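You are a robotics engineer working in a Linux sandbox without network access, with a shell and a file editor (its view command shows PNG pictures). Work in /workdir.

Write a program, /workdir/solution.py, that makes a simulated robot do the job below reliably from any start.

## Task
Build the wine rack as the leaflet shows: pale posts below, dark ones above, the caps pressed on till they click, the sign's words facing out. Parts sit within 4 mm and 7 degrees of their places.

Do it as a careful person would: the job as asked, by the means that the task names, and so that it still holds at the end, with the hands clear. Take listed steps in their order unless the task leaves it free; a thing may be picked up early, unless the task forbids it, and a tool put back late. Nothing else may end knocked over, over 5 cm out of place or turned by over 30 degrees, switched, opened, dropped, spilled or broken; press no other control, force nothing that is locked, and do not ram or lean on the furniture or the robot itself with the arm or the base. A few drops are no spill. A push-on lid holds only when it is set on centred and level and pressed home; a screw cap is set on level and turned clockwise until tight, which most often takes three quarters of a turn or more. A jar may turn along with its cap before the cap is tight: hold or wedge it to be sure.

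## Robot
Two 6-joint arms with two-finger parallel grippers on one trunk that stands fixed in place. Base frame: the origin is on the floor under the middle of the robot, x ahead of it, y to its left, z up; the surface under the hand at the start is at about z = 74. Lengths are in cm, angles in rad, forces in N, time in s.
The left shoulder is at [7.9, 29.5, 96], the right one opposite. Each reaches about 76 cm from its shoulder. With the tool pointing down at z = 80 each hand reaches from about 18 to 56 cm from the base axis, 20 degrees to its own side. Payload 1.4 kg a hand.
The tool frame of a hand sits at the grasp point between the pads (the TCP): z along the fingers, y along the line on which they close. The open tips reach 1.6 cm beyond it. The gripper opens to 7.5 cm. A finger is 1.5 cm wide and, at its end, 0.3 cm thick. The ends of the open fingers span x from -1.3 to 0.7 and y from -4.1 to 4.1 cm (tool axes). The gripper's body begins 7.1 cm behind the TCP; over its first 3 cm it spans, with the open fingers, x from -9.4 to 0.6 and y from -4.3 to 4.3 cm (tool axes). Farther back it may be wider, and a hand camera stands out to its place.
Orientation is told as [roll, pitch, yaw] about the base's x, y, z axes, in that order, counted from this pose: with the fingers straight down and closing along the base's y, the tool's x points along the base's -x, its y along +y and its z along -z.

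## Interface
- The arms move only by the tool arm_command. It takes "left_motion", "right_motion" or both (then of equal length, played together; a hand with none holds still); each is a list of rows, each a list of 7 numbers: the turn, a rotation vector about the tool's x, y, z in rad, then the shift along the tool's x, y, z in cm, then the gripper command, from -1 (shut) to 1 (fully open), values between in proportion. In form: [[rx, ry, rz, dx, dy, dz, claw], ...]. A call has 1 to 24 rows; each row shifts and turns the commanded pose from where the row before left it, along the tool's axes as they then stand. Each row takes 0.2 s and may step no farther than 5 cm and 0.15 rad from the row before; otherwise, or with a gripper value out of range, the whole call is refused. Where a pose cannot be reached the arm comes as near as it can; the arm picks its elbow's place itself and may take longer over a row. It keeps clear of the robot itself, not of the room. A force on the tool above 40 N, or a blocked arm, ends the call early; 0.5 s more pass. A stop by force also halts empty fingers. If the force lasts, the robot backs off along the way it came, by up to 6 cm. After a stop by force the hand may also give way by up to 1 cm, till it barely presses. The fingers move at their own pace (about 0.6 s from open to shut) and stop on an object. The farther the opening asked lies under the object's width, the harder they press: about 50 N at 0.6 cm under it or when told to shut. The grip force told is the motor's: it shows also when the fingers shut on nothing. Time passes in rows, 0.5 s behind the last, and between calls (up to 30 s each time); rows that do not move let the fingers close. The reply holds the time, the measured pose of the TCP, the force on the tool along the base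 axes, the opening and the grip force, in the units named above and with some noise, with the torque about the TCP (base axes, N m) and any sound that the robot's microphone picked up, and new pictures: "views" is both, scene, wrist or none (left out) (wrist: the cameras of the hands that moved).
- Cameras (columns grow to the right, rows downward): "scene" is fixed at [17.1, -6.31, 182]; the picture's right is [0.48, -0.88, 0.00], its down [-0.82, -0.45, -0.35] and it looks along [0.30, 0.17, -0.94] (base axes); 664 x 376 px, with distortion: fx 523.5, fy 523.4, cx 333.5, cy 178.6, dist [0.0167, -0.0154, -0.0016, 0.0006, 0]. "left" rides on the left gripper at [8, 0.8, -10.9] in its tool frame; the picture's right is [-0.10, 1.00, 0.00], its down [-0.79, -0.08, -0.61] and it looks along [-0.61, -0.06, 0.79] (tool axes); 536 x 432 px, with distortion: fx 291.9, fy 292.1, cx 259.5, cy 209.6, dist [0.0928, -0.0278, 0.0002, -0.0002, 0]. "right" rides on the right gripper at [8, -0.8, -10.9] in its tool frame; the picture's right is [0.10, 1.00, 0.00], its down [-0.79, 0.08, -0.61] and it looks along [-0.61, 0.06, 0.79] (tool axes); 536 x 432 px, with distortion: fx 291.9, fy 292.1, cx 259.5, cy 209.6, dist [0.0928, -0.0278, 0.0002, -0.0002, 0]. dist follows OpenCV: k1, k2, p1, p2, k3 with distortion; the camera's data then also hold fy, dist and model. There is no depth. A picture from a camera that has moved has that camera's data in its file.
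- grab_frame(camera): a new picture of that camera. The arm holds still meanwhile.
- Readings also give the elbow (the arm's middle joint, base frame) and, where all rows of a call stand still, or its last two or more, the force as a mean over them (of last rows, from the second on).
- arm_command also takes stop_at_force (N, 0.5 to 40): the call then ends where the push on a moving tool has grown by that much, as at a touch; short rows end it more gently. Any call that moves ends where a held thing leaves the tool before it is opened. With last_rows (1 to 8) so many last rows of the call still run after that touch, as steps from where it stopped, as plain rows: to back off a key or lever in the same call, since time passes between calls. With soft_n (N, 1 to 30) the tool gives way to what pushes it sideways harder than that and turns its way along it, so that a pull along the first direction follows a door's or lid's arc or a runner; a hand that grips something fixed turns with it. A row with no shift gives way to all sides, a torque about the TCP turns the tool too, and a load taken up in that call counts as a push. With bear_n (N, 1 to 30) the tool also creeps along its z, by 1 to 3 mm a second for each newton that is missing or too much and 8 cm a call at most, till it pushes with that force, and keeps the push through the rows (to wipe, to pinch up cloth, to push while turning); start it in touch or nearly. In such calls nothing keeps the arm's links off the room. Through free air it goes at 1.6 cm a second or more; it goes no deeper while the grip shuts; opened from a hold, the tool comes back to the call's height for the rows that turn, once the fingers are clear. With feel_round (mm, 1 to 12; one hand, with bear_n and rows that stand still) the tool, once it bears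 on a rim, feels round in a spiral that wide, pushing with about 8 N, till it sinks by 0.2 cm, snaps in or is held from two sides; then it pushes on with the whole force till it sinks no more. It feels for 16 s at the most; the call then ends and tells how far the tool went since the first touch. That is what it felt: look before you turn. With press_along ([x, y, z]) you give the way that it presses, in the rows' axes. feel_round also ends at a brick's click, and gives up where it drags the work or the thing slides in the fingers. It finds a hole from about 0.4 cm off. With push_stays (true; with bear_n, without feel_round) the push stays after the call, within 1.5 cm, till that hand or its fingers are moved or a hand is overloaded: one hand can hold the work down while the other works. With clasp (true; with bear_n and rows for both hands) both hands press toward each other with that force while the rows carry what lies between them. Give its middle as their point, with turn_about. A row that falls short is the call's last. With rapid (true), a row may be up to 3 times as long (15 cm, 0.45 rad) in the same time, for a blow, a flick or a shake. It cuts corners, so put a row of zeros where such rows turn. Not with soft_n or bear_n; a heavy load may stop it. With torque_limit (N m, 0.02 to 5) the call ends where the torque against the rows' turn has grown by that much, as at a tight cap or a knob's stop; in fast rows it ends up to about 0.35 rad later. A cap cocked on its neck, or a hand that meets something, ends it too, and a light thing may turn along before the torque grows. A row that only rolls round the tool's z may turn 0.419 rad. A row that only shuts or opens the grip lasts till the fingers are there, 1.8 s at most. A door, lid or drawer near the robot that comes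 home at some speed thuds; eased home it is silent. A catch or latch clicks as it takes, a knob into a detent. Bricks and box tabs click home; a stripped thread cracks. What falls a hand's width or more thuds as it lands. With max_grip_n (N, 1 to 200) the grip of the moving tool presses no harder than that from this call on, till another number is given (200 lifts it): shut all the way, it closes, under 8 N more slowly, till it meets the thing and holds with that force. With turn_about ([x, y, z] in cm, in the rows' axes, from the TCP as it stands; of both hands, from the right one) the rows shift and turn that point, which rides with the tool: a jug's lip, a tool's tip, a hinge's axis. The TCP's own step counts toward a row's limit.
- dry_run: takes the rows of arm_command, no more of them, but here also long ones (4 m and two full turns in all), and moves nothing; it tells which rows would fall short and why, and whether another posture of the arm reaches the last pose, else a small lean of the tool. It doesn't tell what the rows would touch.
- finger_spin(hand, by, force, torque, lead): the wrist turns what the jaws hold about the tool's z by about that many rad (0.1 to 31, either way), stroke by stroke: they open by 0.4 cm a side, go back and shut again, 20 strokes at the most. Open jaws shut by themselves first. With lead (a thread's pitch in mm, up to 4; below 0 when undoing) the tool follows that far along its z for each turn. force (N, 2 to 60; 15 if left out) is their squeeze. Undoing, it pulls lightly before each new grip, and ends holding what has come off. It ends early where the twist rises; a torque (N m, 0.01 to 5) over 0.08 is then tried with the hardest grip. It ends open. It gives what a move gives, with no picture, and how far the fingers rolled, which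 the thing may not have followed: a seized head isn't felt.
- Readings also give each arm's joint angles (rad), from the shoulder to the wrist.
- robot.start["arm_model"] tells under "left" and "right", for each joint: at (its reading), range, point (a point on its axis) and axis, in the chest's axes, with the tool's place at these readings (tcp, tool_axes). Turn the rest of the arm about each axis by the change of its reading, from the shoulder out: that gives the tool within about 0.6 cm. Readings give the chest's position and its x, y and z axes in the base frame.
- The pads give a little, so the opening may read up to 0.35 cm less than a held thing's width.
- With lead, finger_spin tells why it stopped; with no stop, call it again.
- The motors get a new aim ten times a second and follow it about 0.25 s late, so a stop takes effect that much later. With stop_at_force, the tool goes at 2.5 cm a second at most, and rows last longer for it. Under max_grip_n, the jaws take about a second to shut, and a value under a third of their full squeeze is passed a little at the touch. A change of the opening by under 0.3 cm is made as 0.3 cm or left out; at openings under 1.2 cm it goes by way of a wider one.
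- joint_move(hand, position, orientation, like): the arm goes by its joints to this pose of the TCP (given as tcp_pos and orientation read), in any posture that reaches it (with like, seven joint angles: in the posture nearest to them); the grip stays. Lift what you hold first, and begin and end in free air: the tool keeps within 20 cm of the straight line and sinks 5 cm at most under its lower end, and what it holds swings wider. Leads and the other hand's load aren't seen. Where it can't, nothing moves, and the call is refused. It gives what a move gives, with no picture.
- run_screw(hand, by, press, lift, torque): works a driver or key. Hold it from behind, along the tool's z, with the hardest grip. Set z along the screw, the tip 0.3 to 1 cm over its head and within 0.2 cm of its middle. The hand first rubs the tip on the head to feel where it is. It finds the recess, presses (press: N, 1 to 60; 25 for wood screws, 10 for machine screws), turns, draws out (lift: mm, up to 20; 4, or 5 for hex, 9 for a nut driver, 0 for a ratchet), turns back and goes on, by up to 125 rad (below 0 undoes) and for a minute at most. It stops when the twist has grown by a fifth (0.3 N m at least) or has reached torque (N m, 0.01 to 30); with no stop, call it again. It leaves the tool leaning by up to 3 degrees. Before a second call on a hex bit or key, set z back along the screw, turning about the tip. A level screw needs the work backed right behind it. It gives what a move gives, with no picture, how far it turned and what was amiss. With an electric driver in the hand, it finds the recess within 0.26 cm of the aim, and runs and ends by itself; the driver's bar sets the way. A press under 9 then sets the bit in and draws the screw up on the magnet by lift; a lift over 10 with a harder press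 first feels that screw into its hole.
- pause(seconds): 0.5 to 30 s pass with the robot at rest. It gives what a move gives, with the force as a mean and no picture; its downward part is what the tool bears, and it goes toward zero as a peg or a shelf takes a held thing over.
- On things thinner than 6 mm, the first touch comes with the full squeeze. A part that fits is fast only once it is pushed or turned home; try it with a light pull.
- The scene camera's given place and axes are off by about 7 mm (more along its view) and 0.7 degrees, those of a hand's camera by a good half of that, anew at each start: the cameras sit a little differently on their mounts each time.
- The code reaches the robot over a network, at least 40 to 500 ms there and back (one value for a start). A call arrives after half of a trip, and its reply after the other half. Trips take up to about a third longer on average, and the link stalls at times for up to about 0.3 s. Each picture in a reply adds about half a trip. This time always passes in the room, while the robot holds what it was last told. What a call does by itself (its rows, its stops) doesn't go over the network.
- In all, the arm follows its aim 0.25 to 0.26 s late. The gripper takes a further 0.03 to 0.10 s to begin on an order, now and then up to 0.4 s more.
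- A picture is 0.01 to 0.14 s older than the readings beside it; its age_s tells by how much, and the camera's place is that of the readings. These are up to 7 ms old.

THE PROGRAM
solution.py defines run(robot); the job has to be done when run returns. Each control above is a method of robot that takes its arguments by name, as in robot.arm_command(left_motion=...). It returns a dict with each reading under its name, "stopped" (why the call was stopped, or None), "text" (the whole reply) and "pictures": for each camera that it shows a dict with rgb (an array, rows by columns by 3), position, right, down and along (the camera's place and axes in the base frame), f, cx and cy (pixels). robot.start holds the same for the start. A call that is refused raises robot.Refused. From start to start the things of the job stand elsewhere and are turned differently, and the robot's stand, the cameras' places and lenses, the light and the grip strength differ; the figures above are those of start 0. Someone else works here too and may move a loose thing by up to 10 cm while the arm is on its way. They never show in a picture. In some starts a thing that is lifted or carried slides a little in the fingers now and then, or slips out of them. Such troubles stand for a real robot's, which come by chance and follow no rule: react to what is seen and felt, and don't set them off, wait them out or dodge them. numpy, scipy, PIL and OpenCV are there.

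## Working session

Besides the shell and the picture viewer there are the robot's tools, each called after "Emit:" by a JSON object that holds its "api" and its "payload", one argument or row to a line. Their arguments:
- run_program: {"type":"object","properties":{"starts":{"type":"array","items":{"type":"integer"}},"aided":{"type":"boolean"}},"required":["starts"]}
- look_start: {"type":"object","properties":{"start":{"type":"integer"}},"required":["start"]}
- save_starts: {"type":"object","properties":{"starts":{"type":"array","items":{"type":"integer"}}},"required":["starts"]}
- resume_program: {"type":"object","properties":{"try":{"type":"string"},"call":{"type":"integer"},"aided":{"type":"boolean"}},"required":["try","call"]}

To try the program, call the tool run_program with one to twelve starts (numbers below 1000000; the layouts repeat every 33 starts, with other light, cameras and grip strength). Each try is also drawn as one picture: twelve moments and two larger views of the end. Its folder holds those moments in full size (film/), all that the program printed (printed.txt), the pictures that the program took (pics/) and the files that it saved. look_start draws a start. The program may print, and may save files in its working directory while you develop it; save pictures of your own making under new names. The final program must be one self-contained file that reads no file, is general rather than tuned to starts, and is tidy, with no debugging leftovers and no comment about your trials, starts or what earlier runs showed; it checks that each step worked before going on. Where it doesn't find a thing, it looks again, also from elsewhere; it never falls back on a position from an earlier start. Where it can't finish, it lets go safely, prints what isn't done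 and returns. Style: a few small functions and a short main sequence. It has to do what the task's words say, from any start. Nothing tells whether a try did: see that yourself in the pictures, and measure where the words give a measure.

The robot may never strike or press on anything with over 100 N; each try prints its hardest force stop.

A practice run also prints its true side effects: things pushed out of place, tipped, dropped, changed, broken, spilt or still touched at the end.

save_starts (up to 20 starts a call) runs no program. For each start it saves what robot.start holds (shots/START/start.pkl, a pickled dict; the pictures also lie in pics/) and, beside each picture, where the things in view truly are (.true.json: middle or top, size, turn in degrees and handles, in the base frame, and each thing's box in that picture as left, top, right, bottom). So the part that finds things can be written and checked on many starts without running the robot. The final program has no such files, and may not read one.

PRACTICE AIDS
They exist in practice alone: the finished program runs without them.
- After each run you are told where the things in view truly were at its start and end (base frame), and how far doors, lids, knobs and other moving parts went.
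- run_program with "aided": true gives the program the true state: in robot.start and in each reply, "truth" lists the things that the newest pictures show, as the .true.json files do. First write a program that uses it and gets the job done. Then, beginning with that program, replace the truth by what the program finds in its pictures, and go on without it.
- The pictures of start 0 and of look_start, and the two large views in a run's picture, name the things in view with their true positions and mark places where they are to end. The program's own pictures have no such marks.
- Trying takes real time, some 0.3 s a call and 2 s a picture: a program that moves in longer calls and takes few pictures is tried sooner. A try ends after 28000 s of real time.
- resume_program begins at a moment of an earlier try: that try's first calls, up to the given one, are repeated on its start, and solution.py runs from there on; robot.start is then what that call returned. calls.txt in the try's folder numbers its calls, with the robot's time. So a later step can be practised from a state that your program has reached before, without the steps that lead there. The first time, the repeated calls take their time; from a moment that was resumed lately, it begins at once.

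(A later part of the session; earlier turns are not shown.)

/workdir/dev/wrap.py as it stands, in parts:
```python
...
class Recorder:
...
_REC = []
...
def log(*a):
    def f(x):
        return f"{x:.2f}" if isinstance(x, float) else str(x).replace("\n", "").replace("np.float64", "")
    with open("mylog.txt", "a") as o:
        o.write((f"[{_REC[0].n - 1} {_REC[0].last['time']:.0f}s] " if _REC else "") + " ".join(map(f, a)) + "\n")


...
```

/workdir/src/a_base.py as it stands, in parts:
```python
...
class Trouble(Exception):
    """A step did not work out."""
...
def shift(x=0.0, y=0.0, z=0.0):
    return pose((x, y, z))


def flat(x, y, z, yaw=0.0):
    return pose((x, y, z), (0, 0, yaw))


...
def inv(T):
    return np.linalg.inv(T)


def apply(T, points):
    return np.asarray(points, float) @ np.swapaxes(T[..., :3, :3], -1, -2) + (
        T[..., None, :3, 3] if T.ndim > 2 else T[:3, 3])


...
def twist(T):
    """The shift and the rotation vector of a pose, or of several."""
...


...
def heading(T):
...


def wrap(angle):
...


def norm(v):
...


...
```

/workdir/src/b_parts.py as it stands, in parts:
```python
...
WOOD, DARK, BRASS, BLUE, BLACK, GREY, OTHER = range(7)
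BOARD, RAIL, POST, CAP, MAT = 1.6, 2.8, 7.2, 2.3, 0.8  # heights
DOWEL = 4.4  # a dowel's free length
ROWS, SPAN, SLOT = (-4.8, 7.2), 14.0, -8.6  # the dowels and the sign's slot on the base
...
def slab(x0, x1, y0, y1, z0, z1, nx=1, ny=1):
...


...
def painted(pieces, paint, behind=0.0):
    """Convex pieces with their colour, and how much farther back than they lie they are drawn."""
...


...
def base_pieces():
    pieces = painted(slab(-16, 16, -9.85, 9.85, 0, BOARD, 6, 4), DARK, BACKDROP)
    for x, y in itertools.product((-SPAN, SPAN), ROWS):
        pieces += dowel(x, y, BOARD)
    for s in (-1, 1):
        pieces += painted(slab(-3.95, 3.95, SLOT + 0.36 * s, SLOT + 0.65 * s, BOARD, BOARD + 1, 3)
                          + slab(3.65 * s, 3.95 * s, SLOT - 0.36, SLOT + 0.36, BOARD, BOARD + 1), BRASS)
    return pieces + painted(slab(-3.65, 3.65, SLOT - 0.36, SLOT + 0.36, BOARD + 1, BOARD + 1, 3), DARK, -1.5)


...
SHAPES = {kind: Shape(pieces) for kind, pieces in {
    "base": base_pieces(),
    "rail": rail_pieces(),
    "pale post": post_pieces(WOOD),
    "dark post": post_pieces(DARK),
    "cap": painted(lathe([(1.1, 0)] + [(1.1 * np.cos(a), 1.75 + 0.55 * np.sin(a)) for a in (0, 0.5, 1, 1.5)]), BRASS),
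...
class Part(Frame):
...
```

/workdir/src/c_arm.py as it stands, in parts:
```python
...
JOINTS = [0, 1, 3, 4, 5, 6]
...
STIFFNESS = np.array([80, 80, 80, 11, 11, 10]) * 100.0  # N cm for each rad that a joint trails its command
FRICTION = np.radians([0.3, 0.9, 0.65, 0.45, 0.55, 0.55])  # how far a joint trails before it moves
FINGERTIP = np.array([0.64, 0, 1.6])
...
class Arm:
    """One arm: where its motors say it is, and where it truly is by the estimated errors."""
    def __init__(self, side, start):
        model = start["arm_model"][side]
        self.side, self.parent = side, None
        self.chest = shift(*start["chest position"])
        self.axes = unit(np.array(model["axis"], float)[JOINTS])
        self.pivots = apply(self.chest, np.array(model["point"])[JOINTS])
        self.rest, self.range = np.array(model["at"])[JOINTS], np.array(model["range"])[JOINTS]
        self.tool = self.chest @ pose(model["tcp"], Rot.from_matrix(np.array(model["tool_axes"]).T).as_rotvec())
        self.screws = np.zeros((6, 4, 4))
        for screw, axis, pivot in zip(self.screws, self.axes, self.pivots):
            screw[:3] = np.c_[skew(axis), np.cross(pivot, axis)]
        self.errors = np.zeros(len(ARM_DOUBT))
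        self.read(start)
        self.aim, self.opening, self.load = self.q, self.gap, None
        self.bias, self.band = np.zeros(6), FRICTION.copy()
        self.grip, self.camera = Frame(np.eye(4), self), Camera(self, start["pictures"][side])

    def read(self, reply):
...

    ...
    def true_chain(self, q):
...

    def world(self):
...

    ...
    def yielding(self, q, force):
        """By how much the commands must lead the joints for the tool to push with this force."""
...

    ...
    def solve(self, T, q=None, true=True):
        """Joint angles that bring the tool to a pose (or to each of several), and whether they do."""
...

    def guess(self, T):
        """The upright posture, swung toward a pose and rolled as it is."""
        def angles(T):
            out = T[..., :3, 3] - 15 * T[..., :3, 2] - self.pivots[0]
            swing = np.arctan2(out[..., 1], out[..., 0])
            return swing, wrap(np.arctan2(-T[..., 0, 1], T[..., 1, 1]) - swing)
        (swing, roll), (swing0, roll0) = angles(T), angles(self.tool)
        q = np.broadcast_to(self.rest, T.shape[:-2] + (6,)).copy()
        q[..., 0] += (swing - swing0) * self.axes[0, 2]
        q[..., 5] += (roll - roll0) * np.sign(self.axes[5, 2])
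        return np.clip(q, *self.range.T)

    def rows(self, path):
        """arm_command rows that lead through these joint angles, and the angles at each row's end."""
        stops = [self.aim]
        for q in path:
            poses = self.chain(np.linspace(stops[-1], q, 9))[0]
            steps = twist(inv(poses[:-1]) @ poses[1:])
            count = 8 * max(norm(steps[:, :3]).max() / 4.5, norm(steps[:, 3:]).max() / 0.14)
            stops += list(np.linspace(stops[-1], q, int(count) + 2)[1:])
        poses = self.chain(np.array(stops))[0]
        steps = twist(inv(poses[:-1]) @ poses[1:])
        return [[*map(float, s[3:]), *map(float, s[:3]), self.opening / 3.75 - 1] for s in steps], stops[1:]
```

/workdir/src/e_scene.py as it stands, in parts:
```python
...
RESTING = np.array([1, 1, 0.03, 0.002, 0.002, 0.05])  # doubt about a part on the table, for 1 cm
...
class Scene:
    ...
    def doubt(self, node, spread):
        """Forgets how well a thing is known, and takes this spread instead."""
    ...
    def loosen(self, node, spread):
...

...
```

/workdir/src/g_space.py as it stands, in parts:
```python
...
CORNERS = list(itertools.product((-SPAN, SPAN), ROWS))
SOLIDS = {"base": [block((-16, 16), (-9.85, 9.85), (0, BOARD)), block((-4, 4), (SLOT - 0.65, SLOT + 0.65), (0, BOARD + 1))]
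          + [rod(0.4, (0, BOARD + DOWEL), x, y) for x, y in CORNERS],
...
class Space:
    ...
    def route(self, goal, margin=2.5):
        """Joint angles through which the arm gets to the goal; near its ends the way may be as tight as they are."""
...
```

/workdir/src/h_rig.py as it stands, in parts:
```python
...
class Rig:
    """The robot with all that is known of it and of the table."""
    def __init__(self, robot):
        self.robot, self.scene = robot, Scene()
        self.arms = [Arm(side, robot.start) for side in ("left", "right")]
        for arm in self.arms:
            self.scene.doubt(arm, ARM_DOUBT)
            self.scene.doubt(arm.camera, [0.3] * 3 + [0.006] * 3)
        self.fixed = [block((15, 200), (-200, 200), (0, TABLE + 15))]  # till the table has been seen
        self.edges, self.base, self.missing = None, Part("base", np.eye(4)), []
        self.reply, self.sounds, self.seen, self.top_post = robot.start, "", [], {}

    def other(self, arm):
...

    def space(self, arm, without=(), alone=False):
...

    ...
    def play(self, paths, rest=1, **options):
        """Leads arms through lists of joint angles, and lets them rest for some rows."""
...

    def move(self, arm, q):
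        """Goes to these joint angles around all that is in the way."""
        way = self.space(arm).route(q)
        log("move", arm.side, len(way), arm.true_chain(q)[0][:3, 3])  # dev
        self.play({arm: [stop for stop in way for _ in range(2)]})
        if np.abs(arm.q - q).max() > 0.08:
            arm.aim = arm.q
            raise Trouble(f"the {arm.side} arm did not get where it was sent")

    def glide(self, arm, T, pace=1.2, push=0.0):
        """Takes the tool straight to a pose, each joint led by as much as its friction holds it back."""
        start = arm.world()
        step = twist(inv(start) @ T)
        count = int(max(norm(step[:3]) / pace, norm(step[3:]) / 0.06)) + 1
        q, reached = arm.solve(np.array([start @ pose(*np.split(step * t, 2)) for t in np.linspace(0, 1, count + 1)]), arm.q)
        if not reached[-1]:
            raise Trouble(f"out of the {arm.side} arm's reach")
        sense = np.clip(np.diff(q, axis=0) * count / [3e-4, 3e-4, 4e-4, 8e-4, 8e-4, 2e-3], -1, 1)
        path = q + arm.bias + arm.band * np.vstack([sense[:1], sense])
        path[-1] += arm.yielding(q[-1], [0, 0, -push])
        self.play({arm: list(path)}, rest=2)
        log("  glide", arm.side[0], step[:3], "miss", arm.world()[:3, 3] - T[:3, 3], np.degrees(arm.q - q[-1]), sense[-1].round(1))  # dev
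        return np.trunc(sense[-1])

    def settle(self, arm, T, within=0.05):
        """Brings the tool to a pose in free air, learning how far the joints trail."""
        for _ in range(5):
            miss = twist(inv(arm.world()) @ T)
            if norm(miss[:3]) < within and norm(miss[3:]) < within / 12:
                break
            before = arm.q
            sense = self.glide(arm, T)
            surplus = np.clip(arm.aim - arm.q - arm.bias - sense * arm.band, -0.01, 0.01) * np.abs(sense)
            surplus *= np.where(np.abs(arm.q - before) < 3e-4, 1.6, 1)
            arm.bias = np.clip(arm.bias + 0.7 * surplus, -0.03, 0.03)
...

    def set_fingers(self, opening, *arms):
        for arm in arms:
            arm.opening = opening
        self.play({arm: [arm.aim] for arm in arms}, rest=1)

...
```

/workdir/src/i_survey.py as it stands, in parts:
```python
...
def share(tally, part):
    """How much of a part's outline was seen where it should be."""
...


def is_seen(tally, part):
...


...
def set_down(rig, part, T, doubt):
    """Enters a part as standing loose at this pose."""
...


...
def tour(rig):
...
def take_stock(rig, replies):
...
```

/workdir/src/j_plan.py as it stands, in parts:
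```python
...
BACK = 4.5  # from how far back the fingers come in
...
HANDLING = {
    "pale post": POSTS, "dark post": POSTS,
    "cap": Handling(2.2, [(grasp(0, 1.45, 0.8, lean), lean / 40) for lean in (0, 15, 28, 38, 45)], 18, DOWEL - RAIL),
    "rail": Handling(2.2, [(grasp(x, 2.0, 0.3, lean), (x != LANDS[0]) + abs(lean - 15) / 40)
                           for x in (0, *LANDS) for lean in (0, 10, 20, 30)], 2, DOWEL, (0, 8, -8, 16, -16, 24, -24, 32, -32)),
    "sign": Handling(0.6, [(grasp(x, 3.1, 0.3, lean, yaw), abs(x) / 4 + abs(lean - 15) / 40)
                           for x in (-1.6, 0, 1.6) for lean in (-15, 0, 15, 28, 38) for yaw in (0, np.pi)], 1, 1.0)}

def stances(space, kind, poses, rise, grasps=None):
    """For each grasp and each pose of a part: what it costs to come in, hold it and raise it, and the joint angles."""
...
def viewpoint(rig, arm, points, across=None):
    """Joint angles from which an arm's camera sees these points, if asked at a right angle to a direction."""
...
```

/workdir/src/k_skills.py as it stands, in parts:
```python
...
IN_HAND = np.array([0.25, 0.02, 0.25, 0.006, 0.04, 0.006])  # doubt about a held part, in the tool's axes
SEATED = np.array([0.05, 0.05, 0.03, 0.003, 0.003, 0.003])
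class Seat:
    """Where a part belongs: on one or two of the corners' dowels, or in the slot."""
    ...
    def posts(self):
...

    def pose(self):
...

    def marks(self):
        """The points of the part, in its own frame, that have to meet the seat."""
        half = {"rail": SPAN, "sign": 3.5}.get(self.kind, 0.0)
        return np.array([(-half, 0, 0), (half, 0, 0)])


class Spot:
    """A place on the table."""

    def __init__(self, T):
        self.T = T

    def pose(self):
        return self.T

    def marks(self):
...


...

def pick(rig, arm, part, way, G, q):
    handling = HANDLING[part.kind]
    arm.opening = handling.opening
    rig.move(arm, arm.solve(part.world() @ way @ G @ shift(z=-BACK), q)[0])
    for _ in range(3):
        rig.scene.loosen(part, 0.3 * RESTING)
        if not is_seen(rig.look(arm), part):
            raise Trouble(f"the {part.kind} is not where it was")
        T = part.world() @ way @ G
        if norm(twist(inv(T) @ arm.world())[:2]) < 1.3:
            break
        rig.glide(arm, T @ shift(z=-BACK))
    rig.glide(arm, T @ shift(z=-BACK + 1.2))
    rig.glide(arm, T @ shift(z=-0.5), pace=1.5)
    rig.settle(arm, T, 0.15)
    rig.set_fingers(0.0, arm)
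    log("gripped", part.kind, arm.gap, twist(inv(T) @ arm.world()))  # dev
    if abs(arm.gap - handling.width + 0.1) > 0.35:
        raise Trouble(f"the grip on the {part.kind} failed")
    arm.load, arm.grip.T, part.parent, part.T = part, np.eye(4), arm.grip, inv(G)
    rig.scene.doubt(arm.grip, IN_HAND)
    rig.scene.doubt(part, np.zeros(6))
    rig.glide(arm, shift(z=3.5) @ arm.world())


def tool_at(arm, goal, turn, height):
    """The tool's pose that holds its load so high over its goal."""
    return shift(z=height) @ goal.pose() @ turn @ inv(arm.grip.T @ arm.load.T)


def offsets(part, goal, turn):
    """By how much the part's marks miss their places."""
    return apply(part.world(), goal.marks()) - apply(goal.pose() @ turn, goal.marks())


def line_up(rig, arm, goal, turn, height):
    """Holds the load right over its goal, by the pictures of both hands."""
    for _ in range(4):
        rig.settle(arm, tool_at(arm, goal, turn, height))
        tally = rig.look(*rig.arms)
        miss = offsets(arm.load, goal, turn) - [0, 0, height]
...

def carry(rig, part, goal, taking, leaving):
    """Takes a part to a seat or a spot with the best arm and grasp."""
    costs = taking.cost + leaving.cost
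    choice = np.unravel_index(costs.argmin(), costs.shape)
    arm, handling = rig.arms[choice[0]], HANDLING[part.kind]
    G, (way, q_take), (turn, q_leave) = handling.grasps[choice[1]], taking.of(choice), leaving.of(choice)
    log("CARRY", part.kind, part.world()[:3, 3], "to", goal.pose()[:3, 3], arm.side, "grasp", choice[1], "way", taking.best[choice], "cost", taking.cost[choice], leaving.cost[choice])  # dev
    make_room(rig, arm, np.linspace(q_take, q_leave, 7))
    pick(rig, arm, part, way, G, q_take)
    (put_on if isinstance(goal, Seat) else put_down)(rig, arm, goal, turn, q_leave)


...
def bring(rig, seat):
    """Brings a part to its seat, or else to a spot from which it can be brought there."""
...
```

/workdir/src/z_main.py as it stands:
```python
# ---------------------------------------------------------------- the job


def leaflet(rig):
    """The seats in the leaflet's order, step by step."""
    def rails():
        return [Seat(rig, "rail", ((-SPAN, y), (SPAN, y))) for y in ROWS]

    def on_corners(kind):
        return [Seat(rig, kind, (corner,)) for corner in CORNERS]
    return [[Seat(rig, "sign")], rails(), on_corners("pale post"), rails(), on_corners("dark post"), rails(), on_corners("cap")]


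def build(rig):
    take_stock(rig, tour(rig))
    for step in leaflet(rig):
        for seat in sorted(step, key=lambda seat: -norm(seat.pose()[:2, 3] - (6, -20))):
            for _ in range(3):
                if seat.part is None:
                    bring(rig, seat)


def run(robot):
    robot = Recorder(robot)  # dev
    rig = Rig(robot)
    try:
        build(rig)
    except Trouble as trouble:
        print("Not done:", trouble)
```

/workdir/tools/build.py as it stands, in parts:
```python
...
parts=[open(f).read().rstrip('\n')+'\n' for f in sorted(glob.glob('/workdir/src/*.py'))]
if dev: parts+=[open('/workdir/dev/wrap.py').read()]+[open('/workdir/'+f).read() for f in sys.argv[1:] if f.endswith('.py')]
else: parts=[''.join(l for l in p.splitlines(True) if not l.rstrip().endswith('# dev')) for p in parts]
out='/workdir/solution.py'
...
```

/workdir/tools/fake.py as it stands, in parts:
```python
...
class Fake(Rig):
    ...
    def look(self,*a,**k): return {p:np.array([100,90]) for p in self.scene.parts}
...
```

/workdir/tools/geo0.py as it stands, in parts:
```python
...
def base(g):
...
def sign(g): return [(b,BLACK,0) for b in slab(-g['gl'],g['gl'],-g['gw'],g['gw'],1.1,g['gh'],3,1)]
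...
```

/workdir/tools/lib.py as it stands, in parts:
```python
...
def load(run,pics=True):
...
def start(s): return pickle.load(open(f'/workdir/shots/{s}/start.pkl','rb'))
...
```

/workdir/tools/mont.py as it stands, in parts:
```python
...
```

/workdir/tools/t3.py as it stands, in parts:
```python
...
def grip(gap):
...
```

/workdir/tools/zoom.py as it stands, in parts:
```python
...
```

```bash
cd /workdir && cat > tools/sid3.py <<'EOF'
import sys; sys.path.insert(0,'/workdir/tools')
from lib import *
np.set_printoptions(precision=3,suppress=True,linewidth=200)
run=sys.argv[1]
L=load(run,False); L[0]['pictures']=start(0)['pictures']; arm=Arm('left',L[0])
print(L[25]['text'][:900]); print(L[25]['kw'])
for d in L[20:46]:
    arm.read(d); qr=np.array(d['left_joint angles'])[JOINTS]
    print(d['n'],qr,np.degrees(arm.q-qr).round(2),d['left_tcp_pos'],d['left_orientation'])
EOF
python3 tools/sid3.py 013_start4
```

```text
time: 21.9
left_tcp_pos: [39.7, 17.26, 97.6]
left_orientation: [0.016, -0.309, -0.496]
left_wrist_force: [-0.6, 0.5, -0.7]
left_moment: [0.03, -0.02, 0.0]
left_finger_gap: 7.49
left_gripper_force: 0.1
left_joint angles: [0.367, 0.216, 0.0, 1.593, 1.023, 1.548, -0.124]
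left_elbow: [13.2, 27.3, 121.79]
right_tcp_pos: [31.83, -21.52, 97.92]
right_orientation: [-0.03, -0.175, 0.204]
right_wrist_force: [-1.6, -1.2, 0.6]
right_moment: [0.01, -0.05, 0.01]
right_finger_gap: 7.49
right_gripper_force: 0.1
right_joint angles: [0.33, 0.007, 0.0, 1.805, 1.159, 1.623, 0.124]
right_elbow: [8.11, -29.29, 122.41]
left joints allow a turn about the tool's z of: [1.92, -2.269]
right joints allow a turn about the tool's z of: [1.92, -2.269]
chest position: [-0.0, -0.0, 95.99]
chest axes: [[1.0, 0.0, 0.0], [0.0, 1.0, 0.0], [0.0, 0.0, 1.0]]
{'left_motion': [[0.0014783721956399612, -0.0028749131666721776, 0.0001834105285801401, 0.003413174168365174, 0.06193938239285757, -0.024111855787097625, 0.9973333333333334]], 'right_motion': [[-0.0024900962446816276, -0.0021736120359069242, 0.00010291145413877097, 0.0023160356558165063, -0.039898302984127554, 0.001307300224667074, 0.9973333333333334]]}
20 [ 0.36   0.208  1.602  1.018  1.539 -0.129] [-0.09 -0.09  0.04 -0.12 -0.04  0.  ] [39.69, 17.41, 97.67] [0.01, -0.318, -0.494]
21 [ 0.363  0.208  1.602  1.016  1.541 -0.126] [ 0.    0.01 -0.07  0.12 -0.09 -0.03] [39.63, 17.26, 97.66] [0.01, -0.316, -0.496]
22 [ 0.368  0.216  1.595  1.023  1.55  -0.126] [ 0.04 -0.04 -0.08  0.04 -0.03 -0.01] [39.66, 17.21, 97.6] [0.019, -0.309, -0.501]
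23 [ 0.368  0.216  1.593  1.023  1.548 -0.122] [ 0.01  0.06 -0.13  0.13 -0.03 -0.04] [39.68, 17.17, 97.62] [0.016, -0.309, -0.497]
24 [ 0.367  0.216  1.593  1.023  1.548 -0.122] [-0.01  0.05 -0.11  0.12  0.02 -0.06] [39.7, 17.23, 97.62] [0.017, -0.309, -0.496]
25 [ 0.367  0.216  1.593  1.023  1.548 -0.124] [-0.08  0.03 -0.05  0.08 -0.06 -0.02] [39.7, 17.26, 97.6] [0.016, -0.309, -0.496]
26 [ 0.365  0.216  1.593  1.023  1.548 -0.124] [ 0.    0.03 -0.05  0.08 -0.03  0.06] [39.71, 17.28, 97.6] [0.016, -0.309, -0.494]
27 [ 0.363  0.216  1.593  1.021  1.546 -0.124] [0.07 0.   0.05 0.01 0.05 0.02] [39.75, 17.29, 97.58] [0.016, -0.311, -0.494]
28 [ 0.361  0.216  1.593  1.021  1.546 -0.124] [ 0.04  0.09 -0.09  0.06  0.03 -0.06] [39.82, 17.36, 97.59] [0.016, -0.311, -0.493]
29 [ 0.361  0.216  1.593  1.021  1.546 -0.124] [ 0.03 -0.01  0.06 -0.09  0.01 -0.06] [39.82, 17.36, 97.59] [0.016, -0.313, -0.493]
30 [ 0.356  0.216  1.595  1.016  1.543 -0.133] [-0.01  0.   -0.06  0.02  0.01 -0.01] [39.96, 17.51, 97.59] [0.016, -0.316, -0.496]
31 [ 0.354  0.215  1.595  1.016  1.543 -0.133] [ 0.02  0.01 -0.03 -0.01  0.01  0.01] [39.98, 17.56, 97.61] [0.016, -0.317, -0.494]
32 [ 0.351  0.211  1.602  1.011  1.538 -0.14 ] [-0.01 -0.02  0.02 -0.12 -0.   -0.04] [39.98, 17.64, 97.56] [0.014, -0.321, -0.499]
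33 [ 0.347  0.211  1.602  1.011  1.538 -0.143] [ 0.01 -0.   -0.05 -0.06 -0.07 -0.07] [40.03, 17.76, 97.58] [0.014, -0.321, -0.499]
34 [ 0.347  0.211  1.602  1.011  1.538 -0.143] [ 0.01 -0.   -0.02 -0.09 -0.07 -0.07] [40.03, 17.76, 97.57] [0.014, -0.321, -0.499]
35 [ 0.344  0.199  1.616  0.998  1.534 -0.147] [-0.08  0.02 -0.09  0.1  -0.09 -0.01] [39.98, 17.89, 97.63] [0.012, -0.33, -0.498]
36 [ 0.342  0.199  1.616  0.998  1.532 -0.147] [-0.01 -0.07  0.02 -0.03  0.01  0.01] [39.99, 17.91, 97.64] [0.012, -0.332, -0.497]
37 [ 0.335  0.199  1.616  0.998  1.52  -0.154] [ 0.03 -0.06 -0.05  0.07  0.01  0.07] [40.0, 17.96, 97.66] [0.002, -0.333, -0.497]
38 [ 0.335  0.199  1.616  0.998  1.52  -0.154] [ 0.03 -0.06 -0.05  0.07  0.01  0.07] [40.0, 17.96, 97.66] [0.002, -0.333, -0.497]
39 [ 0.333  0.197  1.616  0.998  1.518 -0.154] [-0.01 -0.02  0.04 -0.05  0.07 -0.01] [40.04, 18.04, 97.67] [0.002, -0.335, -0.496]
40 [ 0.332  0.197  1.616  0.998  1.52  -0.154] [-0.01 -0.03  0.05 -0.06 -0.03  0.03] [40.05, 18.08, 97.67] [0.002, -0.335, -0.494]
41 [ 0.326  0.188  1.621  0.99   1.511 -0.161] [ 0.02  0.09 -0.11  0.06 -0.    0.02] [40.16, 18.13, 97.87] [-0.002, -0.347, -0.497]
42 [ 0.325  0.188  1.621  0.99   1.511 -0.162] [-0.08  0.02  0.04 -0.01 -0.06 -0.07] [40.16, 18.23, 97.84] [-0.002, -0.347, -0.497]
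43 [ 0.321  0.188  1.621  0.991  1.51  -0.164] [ 0.03  0.11 -0.1   0.04 -0.03 -0.08] [40.2, 18.3, 97.85] [-0.002, -0.346, -0.497]
44 [ 0.319  0.185  1.623  0.988  1.506 -0.171] [-0.01 -0.    0.05 -0.03  0.02 -0.02] [40.21, 18.37, 97.9] [-0.002, -0.351, -0.501]
45 [ 0.319  0.182  1.628  0.984  1.506 -0.169] [-0.    0.01 -0.12  0.19  0.01 -0.13] [40.16, 18.38, 97.94] [-0.002, -0.352, -0.501]
```

```bash
cd /workdir
python3 - <<'EOF'
import re
p='/workdir/src/c_arm.py'; s=open(p).read()
s=s.replace("FRICTION = np.radians([0.3, 0.9, 0.65, 0.45, 0.55, 0.55])","FRICTION = np.radians([0.3, 0.62, 0.62, 0.48, 0.47, 0.42])")
s=s.replace("self.bias, self.band = np.zeros(6), FRICTION.copy()","self.bias, self.sense = np.zeros(6), np.zeros(6)")
s=s.replace('''    def rows(self, path):''','''    def led(self, path):
        """The commands for these joint angles: each joint is led by as much as its friction holds it back."""
        commands = []
        for before, q in zip([self.q, *path], path):
            self.sense = np.where(np.abs(q - before) > 0.002, np.sign(q - before), self.sense)
            commands.append(q + self.bias + FRICTION * self.sense)
        return commands

    def rows(self, path):''')
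open(p,'w').write(s)

p='/workdir/src/h_rig.py'; s=open(p).read()
a=s.index("    def move(self"); b=s.index("    def set_fingers")
s=s[:a]+'''    def move(self, arm, q):
        """Goes to these joint angles around all that is in the way."""
        way = self.space(arm).route(q)
        log("move", arm.side, len(way), arm.true_chain(q)[0][:3, 3])  # dev
        self.play({arm: arm.led([stop for stop in way for _ in range(2)])})
        if np.abs(arm.q - q).max() > 0.08:
            arm.aim = arm.q
            raise Trouble(f"the {arm.side} arm did not get where it was sent")

    def glide(self, arm, T, pace=1.2, push=0.0):
        """Takes the tool straight to a pose, where it may push down with a force."""
        start = arm.world()
        step = twist(inv(start) @ T)
        count = int(max(norm(step[:3]) / pace, norm(step[3:]) / 0.06)) + 1
        q = arm.reach([start @ pose(*np.split(step * (i + 1) / count, 2)) for i in range(count)])
        arm.led(q[-1:])
        path = arm.led(q)
        path[-1] += arm.yielding(q[-1], [0, 0, -push])
        self.play({arm: path})
        log("  glide", arm.side[0], step[:3], "miss", arm.world()[:3, 3] - T[:3, 3], np.degrees(arm.q - q[-1]), arm.sense)  # dev

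    def approach(self, arm, T, way=(0, 0, -1), gain=1.0):
        """Comes to a pose in free air with all joints sliding as they will on the way on, and learns how they trail."""
        back, q = arm.reach([shift(*np.multiply(way, -0.5)) @ T, T])
        back -= 0.6 * FRICTION * np.sign(q - back + 3e-4 * arm.sense)
        self.play({arm: arm.led([back, back, (back + q) / 2, q])})
        arm.bias = np.clip(arm.bias + gain * (q - arm.q), -0.03, 0.03)
        log("  approach", arm.side[0], "miss", arm.world()[:3, 3] - T[:3, 3], np.degrees(arm.q - q), arm.sense, "bias", np.degrees(arm.bias))  # dev

    def relax(self, *arms):
        """Takes the strain out of the joints."""
        self.play({arm: [arm.q + arm.bias] for arm in arms}, rest=0)

'''+s[b:]
open(p,'w').write(s)

p='/workdir/src/c_arm.py'; s=open(p).read()
s=s.replace('''    def guess(self, T):''','''    def reach(self, poses):
        """Joint angles for poses close by."""
        q, reached = self.solve(np.array(poses), self.q)
        if not reached[-1]:
            raise Trouble(f"a place is out of the {self.side} arm's reach")
        return q

    def guess(self, T):''')
open(p,'w').write(s)

p='/workdir/src/b_parts.py'; s=open(p).read()
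s=s.replace('''        pieces += painted(slab(-3.95, 3.95, SLOT + 0.36 * s, SLOT + 0.65 * s, BOARD, BOARD + 1, 3)
                          + slab(3.65 * s, 3.95 * s, SLOT - 0.36, SLOT + 0.36, BOARD, BOARD + 1), BRASS)
    return pieces + painted(slab(-3.65, 3.65, SLOT - 0.36, SLOT + 0.36, BOARD + 1, BOARD + 1, 3), DARK, -1.5)''','''        pieces += painted(slab(-3.95, 3.95, SLOT + 0.4 * s, SLOT + 0.75 * s, BOARD, BOARD + RIM, 3)
                          + slab(3.6 * s, 3.95 * s, SLOT - 0.4, SLOT + 0.4, BOARD, BOARD + RIM), BRASS)
    return pieces + painted(slab(-3.6, 3.6, SLOT - 0.4, SLOT + 0.4, BOARD + RIM, BOARD + RIM, 3), DARK, -1.5)''')
s=s.replace("BOARD, RAIL, POST, CAP, MAT = 1.6, 2.8, 7.2, 2.3, 0.8  # heights","BOARD, RIM, RAIL, POST, CAP, MAT = 1.6, 1.2, 2.8, 7.2, 2.3, 0.8  # heights")
open(p,'w').write(s)
p='/workdir/src/g_space.py'; s=open(p).read()
s=s.replace("(SLOT - 0.65, SLOT + 0.65), (0, BOARD + 1))","(SLOT - 0.75, SLOT + 0.75), (0, BOARD + RIM))")
open(p,'w').write(s)
p='/workdir/src/j_plan.py'; s=open(p).read()
s=s.replace("for yaw in (0, np.pi)], 1, 1.0)}","for yaw in (0, np.pi)], 1, RIM)}")
open(p,'w').write(s)
EOF
python3 tools/zoom.py 011_start10 47:r 47:l 47:rw 22:l
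```

```text
(no output)
```

View /workdir/view/a.png

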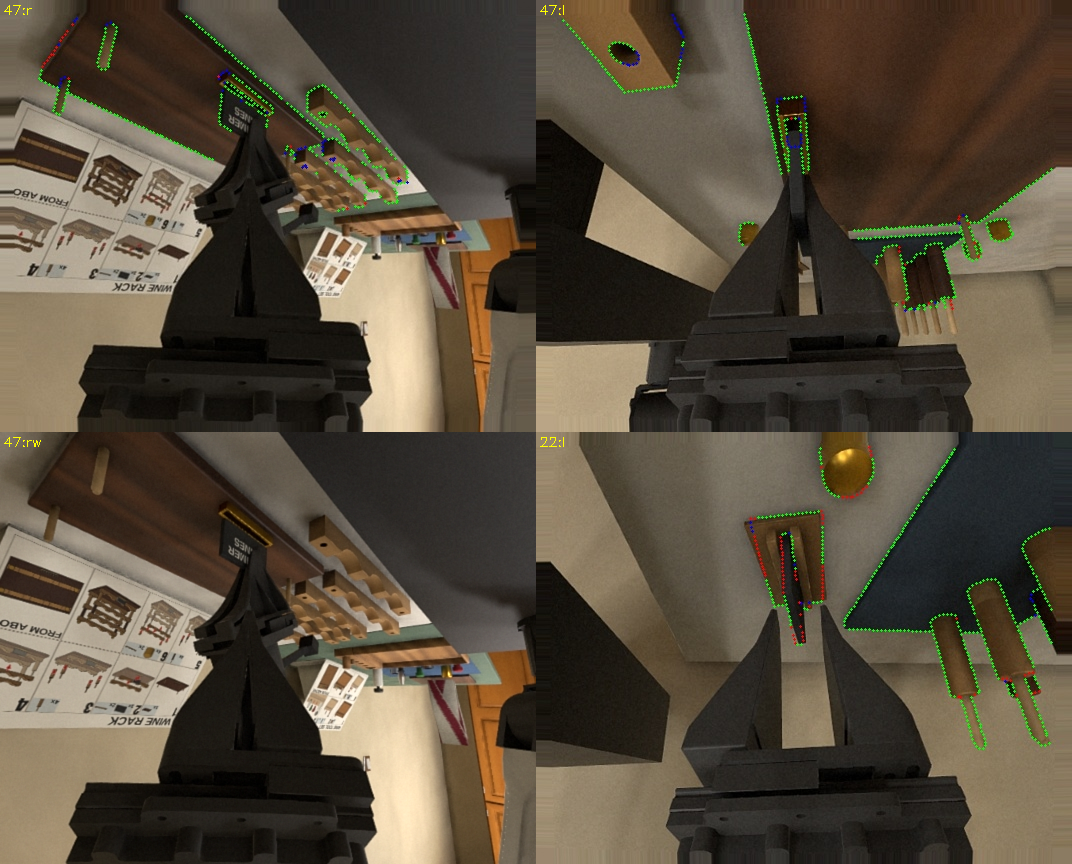

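```bash
cd /workdir && python3 - <<'EOF'
p='/workdir/src/h_rig.py'; s=open(p).read()
a=s.index("    def glide(self"); b=s.index("    def relax")
s=s[:a]+'''    def follow(self, arm, path, learn=0.0, push=0.0):
        """Goes through joint angles close by; in free air it learns how far the joints trail, else it may push down."""
        commands = arm.led(path)
        commands[-1] += arm.yielding(path[-1], [0, 0, -push])
        self.play({arm: commands})
        arm.bias = np.clip(arm.bias + learn * (path[-1] - arm.q), -0.03, 0.03)
        log("   ", arm.side[0], len(path), "miss", arm.world()[:3, 3] - arm.true_chain(path[-1])[0][:3, 3], np.degrees(arm.q - path[-1]), arm.sense.astype(int), np.degrees(arm.bias) if learn else arm.force)  # dev

    def glide(self, arm, *poses, pace=1.2, learn=0.0, push=0.0):
        """Takes the tool straight from pose to pose."""
        path = []
        for start, end in zip((arm.world(), *poses), poses):
            step = twist(inv(start) @ end)
            count = int(max(norm(step[:3]) / pace, norm(step[3:]) / 0.06)) + 1
            path += [start @ pose(*np.split(step * (i + 1) / count, 2)) for i in range(count)]
        self.follow(arm, arm.reach(path), learn, push)

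    def hover(self, arm, T, points, within):
        """Comes down to a pose till these points of its load are in place, all joints sliding as they will below it."""
        for learn in (1.0, 0.7, 0.5, 0.5):
            back, q = arm.reach([shift(z=0.5) @ T, T])
            back -= 0.6 * FRICTION * np.sign(q - back + 3e-4 * arm.sense)
            self.follow(arm, [back, back, (back + q) / 2, q], learn)
            if norm((apply(arm.world() @ inv(T), points) - points) * [1, 1, 0.3]).max() < within:
                break

'''+s[b:]
open(p,'w').write(s)

p='/workdir/src/k_skills.py'; s=open(p).read()
s=s.replace('''        return np.array([(-half, 0, 0), (half, 0, 0)])

''','''        return np.array([(-half, 0, 0), (half, 0, 0)])

    def entry(self, end):
        """The part's poses, from its seat, right over it, just caught, and on the way in."""
        depth = HANDLING[self.kind].depth
        if self.kind != "sign":
            return [shift(z=depth + 0.3), shift(z=depth - 0.7)]
        # the slot has no lead-in: one corner goes first, and then along the slot to its end
        return [shift(end * x, 0, depth + z) @ pose(turn=(0, end * tilt, 0)) @ shift(-end * 3.5)
                for x, z, tilt in ((2.6, 0.3, 0.17), (2.6, -0.65, 0.17), (4.1, -0.55, 0.17), (4.1, -0.6, 0))]

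''')
s=s.replace('''    def marks(self):
        return np.zeros((1, 3))

''','')
a=s.index("def pick("); b=s.index("def carry(")
s=s[:a]+'''def pick(rig, arm, part, way, G, q):
    handling = HANDLING[part.kind]
    arm.opening = handling.opening
    rig.move(arm, arm.solve(part.world() @ way @ G @ shift(z=-BACK), q)[0])
    for _ in range(3):
        rig.scene.loosen(part, 0.3 * RESTING)
        if not is_seen(rig.look(arm), part):
            raise Trouble(f"the {part.kind} is not where it was")
        T = part.world() @ way @ G
        if norm(twist(inv(T) @ arm.world())[:2]) < 1.3:
            break
        rig.glide(arm, T @ shift(z=-BACK), learn=0.7)
    rig.glide(arm, T @ shift(z=-BACK + 0.5), T @ shift(z=-BACK + 1.3), learn=0.9)
    rig.glide(arm, T)
    rig.set_fingers(0.0, arm)
    log("gripped", part.kind, arm.gap, twist(inv(T) @ arm.world()))  # dev
    if abs(arm.gap - handling.width + 0.1) > 0.35:
        raise Trouble(f"the grip on the {part.kind} failed")
    arm.load, arm.grip.T, part.parent, part.T = part, np.eye(4), arm.grip, inv(G)
    rig.scene.doubt(arm.grip, IN_HAND)
    rig.scene.doubt(part, np.zeros(6))
    rig.glide(arm, shift(z=3.5) @ arm.world(), learn=0.7)


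def tool_at(arm, T):
    """The tool's pose that holds its load at this pose."""
    return T @ inv(arm.grip.T @ arm.load.T)


def offsets(part, seat, T):
    """By how much the part's marks miss those of a part at this pose."""
    return apply(part.world(), seat.marks()) - apply(T, seat.marks())


def let_go(rig, arm):
    rig.relax(arm)
    rig.set_fingers(HANDLING[arm.load.kind].opening, arm)
    arm.load = None
    rig.glide(arm, arm.world() @ shift(z=-BACK), pace=1.5)


def catch(rig, arm, seat, turn):
    """Lines the load up over its seat by the pictures of both hands, and tries till it goes a little way on."""
    part = arm.load
    over, caught, *onward = seat.entry(-np.sign((seat.pose()[:3, 0] @ arm.world()[:3, 0]) * -1))

    def hover(aside, within):
        T = seat.pose() @ aside @ over @ turn
        rig.hover(arm, tool_at(arm, T), apply(T, seat.marks()), within)
    hover(shift(z=0.5), 1.0)
    for attempt in range(10):
        aside = flat(0, 0, 0, 2.4 * attempt) @ shift(0.07 * np.sqrt(max(0, attempt - 1))) @ flat(0, 0, 0, -2.4 * attempt)
        for _ in range(3 if attempt % 3 == 0 else 1):
            before = offsets(part, seat, seat.pose() @ turn)
            if attempt % 3 == 0:
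                tally = rig.look(*rig.arms)
                log("look: change", offsets(part, seat, seat.pose() @ turn) - before, "share", share(tally, part), "grip", twist(arm.grip.T))  # dev
            change = np.abs(offsets(part, seat, seat.pose() @ turn) - before).max()
            hover(aside, 0.07)
            if change < 0.12:
                break
        T = seat.pose() @ aside @ caught @ turn
        log("hover", offsets(part, seat, T))  # dev
        rig.glide(arm, tool_at(arm, T), pace=0.4)
        log("PROBE", part.kind, attempt, offsets(part, seat, T), twist(aside)[:2])  # dev
        if offsets(part, seat, T)[:, 2].max() < 0.35:
            return rig.glide(arm, *(tool_at(arm, seat.pose() @ step @ turn) for step in onward + [shift(z=-0.1)]), pace=0.6)
    raise Trouble(f"the {part.kind} does not go on")


def put_on(rig, arm, seat, turn, q):
    part, depth = arm.load, HANDLING[arm.load.kind].depth
    for post in seat.posts():
        (post or rig.base).under.append(part)
    rig.move(arm, arm.solve(tool_at(arm, shift(z=depth + 2) @ seat.pose() @ turn), q)[0])
    watcher = rig.other(arm)
    watcher.opening = 0.0
    rig.move(watcher, viewpoint(rig, watcher, apply(shift(z=depth) @ seat.pose(), seat.marks()), heading(arm.world())))
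    for attempt in range(3):
        catch(rig, arm, seat, turn)
        log("down", offsets(part, seat, seat.pose() @ turn), arm.force)  # dev
        for force in (4, 10, 18, 28) if part.kind == "cap" else (4,):
            rig.glide(arm, tool_at(arm, shift(z=-0.1) @ seat.pose() @ turn), push=force)
            log("push", force, offsets(part, seat, seat.pose() @ turn), arm.force, rig.sounds)  # dev
            if "click" in rig.sounds:
                break
        rig.relax(arm)
        rig.scene.loosen(arm.grip, IN_HAND)
        tally = rig.look(*rig.arms)
        miss = offsets(part, seat, seat.pose() @ turn)
        log("SEATED?", miss, "share", share(tally, part), "grip", twist(arm.grip.T))  # dev
        if np.abs(miss).max() < 0.3:
            break
        rig.glide(arm, shift(z=depth + 0.8 - miss[:, 2].min()) @ arm.world())
    else:
        raise Trouble(f"the {part.kind} does not go on")
    part.parent, part.T, seat.part = rig.base, inv(rig.base.world()) @ seat.pose() @ turn, part
    rig.scene.doubt(part, SEATED)
    if "post" in part.kind:
        rig.top_post[seat.corners[0]] = part
    let_go(rig, arm)


def put_down(rig, arm, spot, turn, q):
    part, T = arm.load, spot.T @ turn
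    rig.move(arm, arm.solve(tool_at(arm, shift(z=3) @ T), q)[0])
    rig.look(arm)
    rig.hover(arm, tool_at(arm, shift(z=0.8) @ T), T[None, :3, 3], 0.3)
    rig.glide(arm, tool_at(arm, shift(z=-0.3) @ T), pace=0.5)
    set_down(rig, part, flat(*part.world()[:2, 3], T[2, 3], heading(part.world())), 0.4)
    let_go(rig, arm)
    if not is_seen(rig.look(arm), part):
        raise Trouble(f"the {part.kind} does not stand where it was put")


'''+s[b:]
s=s.replace("seat.entry(-np.sign((seat.pose()[:3, 0] @ arm.world()[:3, 0]) * -1))","seat.entry(np.sign(seat.pose()[:2, 0] @ arm.world()[:2, 2] + 1e-9) * -1)")
open(p,'w').write(s)

p='/workdir/dev/wrap.py'; s=open(p).read()
s+='''

class _Pickler(_pickle.Pickler):
    def persistent_id(s, obj):
        if isinstance(obj, Recorder): return ("robot", "")
        if isinstance(obj, type) and globals().get(obj.__name__) is obj and obj.__module__ == __name__: return ("class", obj.__name__)
        if isinstance(obj, Shape): return ("shape", next(k for k, v in SHAPES.items() if v is obj))


class _Unpickler(_pickle.Unpickler):
    def persistent_load(s, pid):
        return _REC[0] if pid[0] == "robot" else globals()[pid[1]] if pid[0] == "class" else SHAPES[pid[1]]


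def checkpoint(rig):
    keep = rig.seen, rig.reply
    rig.seen, rig.reply = [], {k: v for k, v in rig.reply.items() if k != "pictures"}
    with open(f"state{_REC[0].n - 1:04d}.pkl", "wb") as o:
        _Pickler(o).dump(rig)
    rig.seen, rig.reply = keep
    log("checkpoint")


def resumed(path):
    rig = _Unpickler(open(path, "rb")).load()
    _REC[0].n = int(path[-8:-4]) + 1
    return rig
'''
open(p,'w').write(s)
open('/workdir/src/z_main.py','w').write('''# ---------------------------------------------------------------- the job


def leaflet(rig):
    """The seats in the leaflet's order, step by step."""
    def rails():
        return [Seat(rig, "rail", ((-SPAN, y), (SPAN, y))) for y in ROWS]

    def on_corners(kind):
        return [Seat(rig, kind, (corner,)) for corner in CORNERS]
    return [[Seat(rig, "sign")], rails(), on_corners("pale post"), rails(), on_corners("dark post"), rails(), on_corners("cap")]


def build(rig):
    if not rig.steps:
        take_stock(rig, tour(rig))
        rig.steps = leaflet(rig)
    for step in rig.steps:
        for seat in sorted(step, key=lambda seat: -norm(seat.pose()[:2, 3] - (6, -20))):
            for _ in range(3):
                if seat.part is None:
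                    checkpoint(rig)  # dev
                    bring(rig, seat)


def run(robot):
    robot = Recorder(robot)  # dev
    rig = Rig(robot)
    rig = resumed(RESUME) if RESUME else rig  # dev
    try:
        build(rig)
    except Trouble as trouble:
        print("Not done:", trouble)
''')
p='/workdir/src/h_rig.py'; s=open(p).read()
s=s.replace('self.edges, self.base, self.missing = None, Part("base", np.eye(4)), []','self.edges, self.base, self.missing, self.steps = None, Part("base", np.eye(4)), [], []')
open(p,'w').write(s)
p='/workdir/tools/build.py'; s=open(p).read()
s=s.replace("else: parts=","""if dev: parts.append('RESUME = %r\\n'%next(('/workdir/'+f for f in sys.argv[1:] if f.endswith('.pkl')),None))
else: parts=""")
open(p,'w').write(s)
EOF
cat tools/fake.py
```

```text
# planning test with a perfect robot and perfect perception
import sys; sys.path.insert(0,'/workdir/tools')
from lib import *
import lib,types
class Fake(Rig):
    def play(self,paths,rest=1,**o):
        for arm,path in paths.items():
            self.rows=getattr(self,'rows',0)+len(arm.rows(path)[0])+rest+3
            arm.aim=arm.q=path[-1]
            arm.gap=arm.opening if arm.opening>0 else self.width
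        self.sounds='click'
    def glide(self,arm,T,pace=1,push=0):
        q,ok=arm.solve(T,arm.q)
        if not ok: raise Trouble('glide out of reach')
        self.play({arm:[q]}); return np.zeros(6)
    def look(self,*a,**k): return {p:np.array([100,90]) for p in self.scene.parts}
def make(s):
    D=pickle.load(open(f'/workdir/view/layout{s}.pkl','rb')); rig=Fake(types.SimpleNamespace(start=start(s))); rig.width=0
    for k,T in D['parts']: set_down(rig,rig.base if k=='base' else Part(k,T),flat(*T[:2,3],74 if k=='base' else T[2,3],heading(T)),.1)
    rig.edges=D['edges']; rig.fixed=room(rig.edges)
    for arm,(x,y,z,yaw,lean) in zip(rig.arms,TOUR[-1]): arm.aim=arm.q=arm.solve(pointing((x,y,z),*np.radians([yaw,lean])))[0]; arm.opening=arm.gap=0
    return rig
if __name__=='__main__':
    verbose='-v' in sys.argv
    def lg(*a):
        if verbose and a[0] in('CARRY','viewpoint','move','BASE','vp') or a[0]=='BASE': print(*[f'{x:.1f}' if isinstance(x,float) else x for x in a])
        if a[0]=='CARRY': rig.width=HANDLING[a[1]].width; carries.append(a[1][0]+a[5][0].upper()+'%.0f'%(a[-1]+a[-2]))
    lib.log=lg; lib.take_stock=lambda *a:None; lib.tour=lambda r:None
    for s in [int(a) for a in sys.argv[1:] if a[0]!='-']:
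        rig=make(s); t=time.time(); carries=[]
        try: build(rig); r='ok'
        except Trouble as e: r=str(e)
        print(s,r,len(carries),' '.join(carries),'%.0fs'%(time.time()-t),'sim %.0fs'%(rig.rows*.2 if hasattr(rig,'rows') else 0),flush=True)
```

```bash
cd /workdir && python3 - <<'EOF'
p='/workdir/src/k_skills.py'; s=open(p).read()
s=s.replace('''    over, caught, *onward = seat.entry(np.sign(seat.pose()[:2, 0] @ arm.world()[:2, 2] + 1e-9) * -1)
''','''    over, caught, *onward = min(map(seat.entry, (-1, 1)), key=lambda entry: stances(
        rig.space(arm, alone=True), part.kind, seat.pose() @ np.array(entry) @ turn, 1, inv(part.T)[None])[0].max())
''')
open(p,'w').write(s)
p='/workdir/tools/fake.py'; s=open(p).read()
a=s.index("    def glide"); b=s.index("    def look")
s=s[:a]+s[b:]
s=s.replace("lib.log=lg;","lib.log=lg; lib.FRICTION*=0; lib.STIFFNESS*=1e6; lib.checkpoint=lambda r:None;")
open(p,'w').write(s)
EOF
python3 tools/fake.py 4 && python3 tools/build.py dev
```

```text
4 no way to bring the cap to its seat 19 sL3 rL3 rL5 pL1 pR1 pR1 pR1 rL2 rL1 dL1 dR1 dR0 dR0 rL3 rL2 cL3 cR2 cL3 cR3 43s sim 599s
built 1532 lines
```

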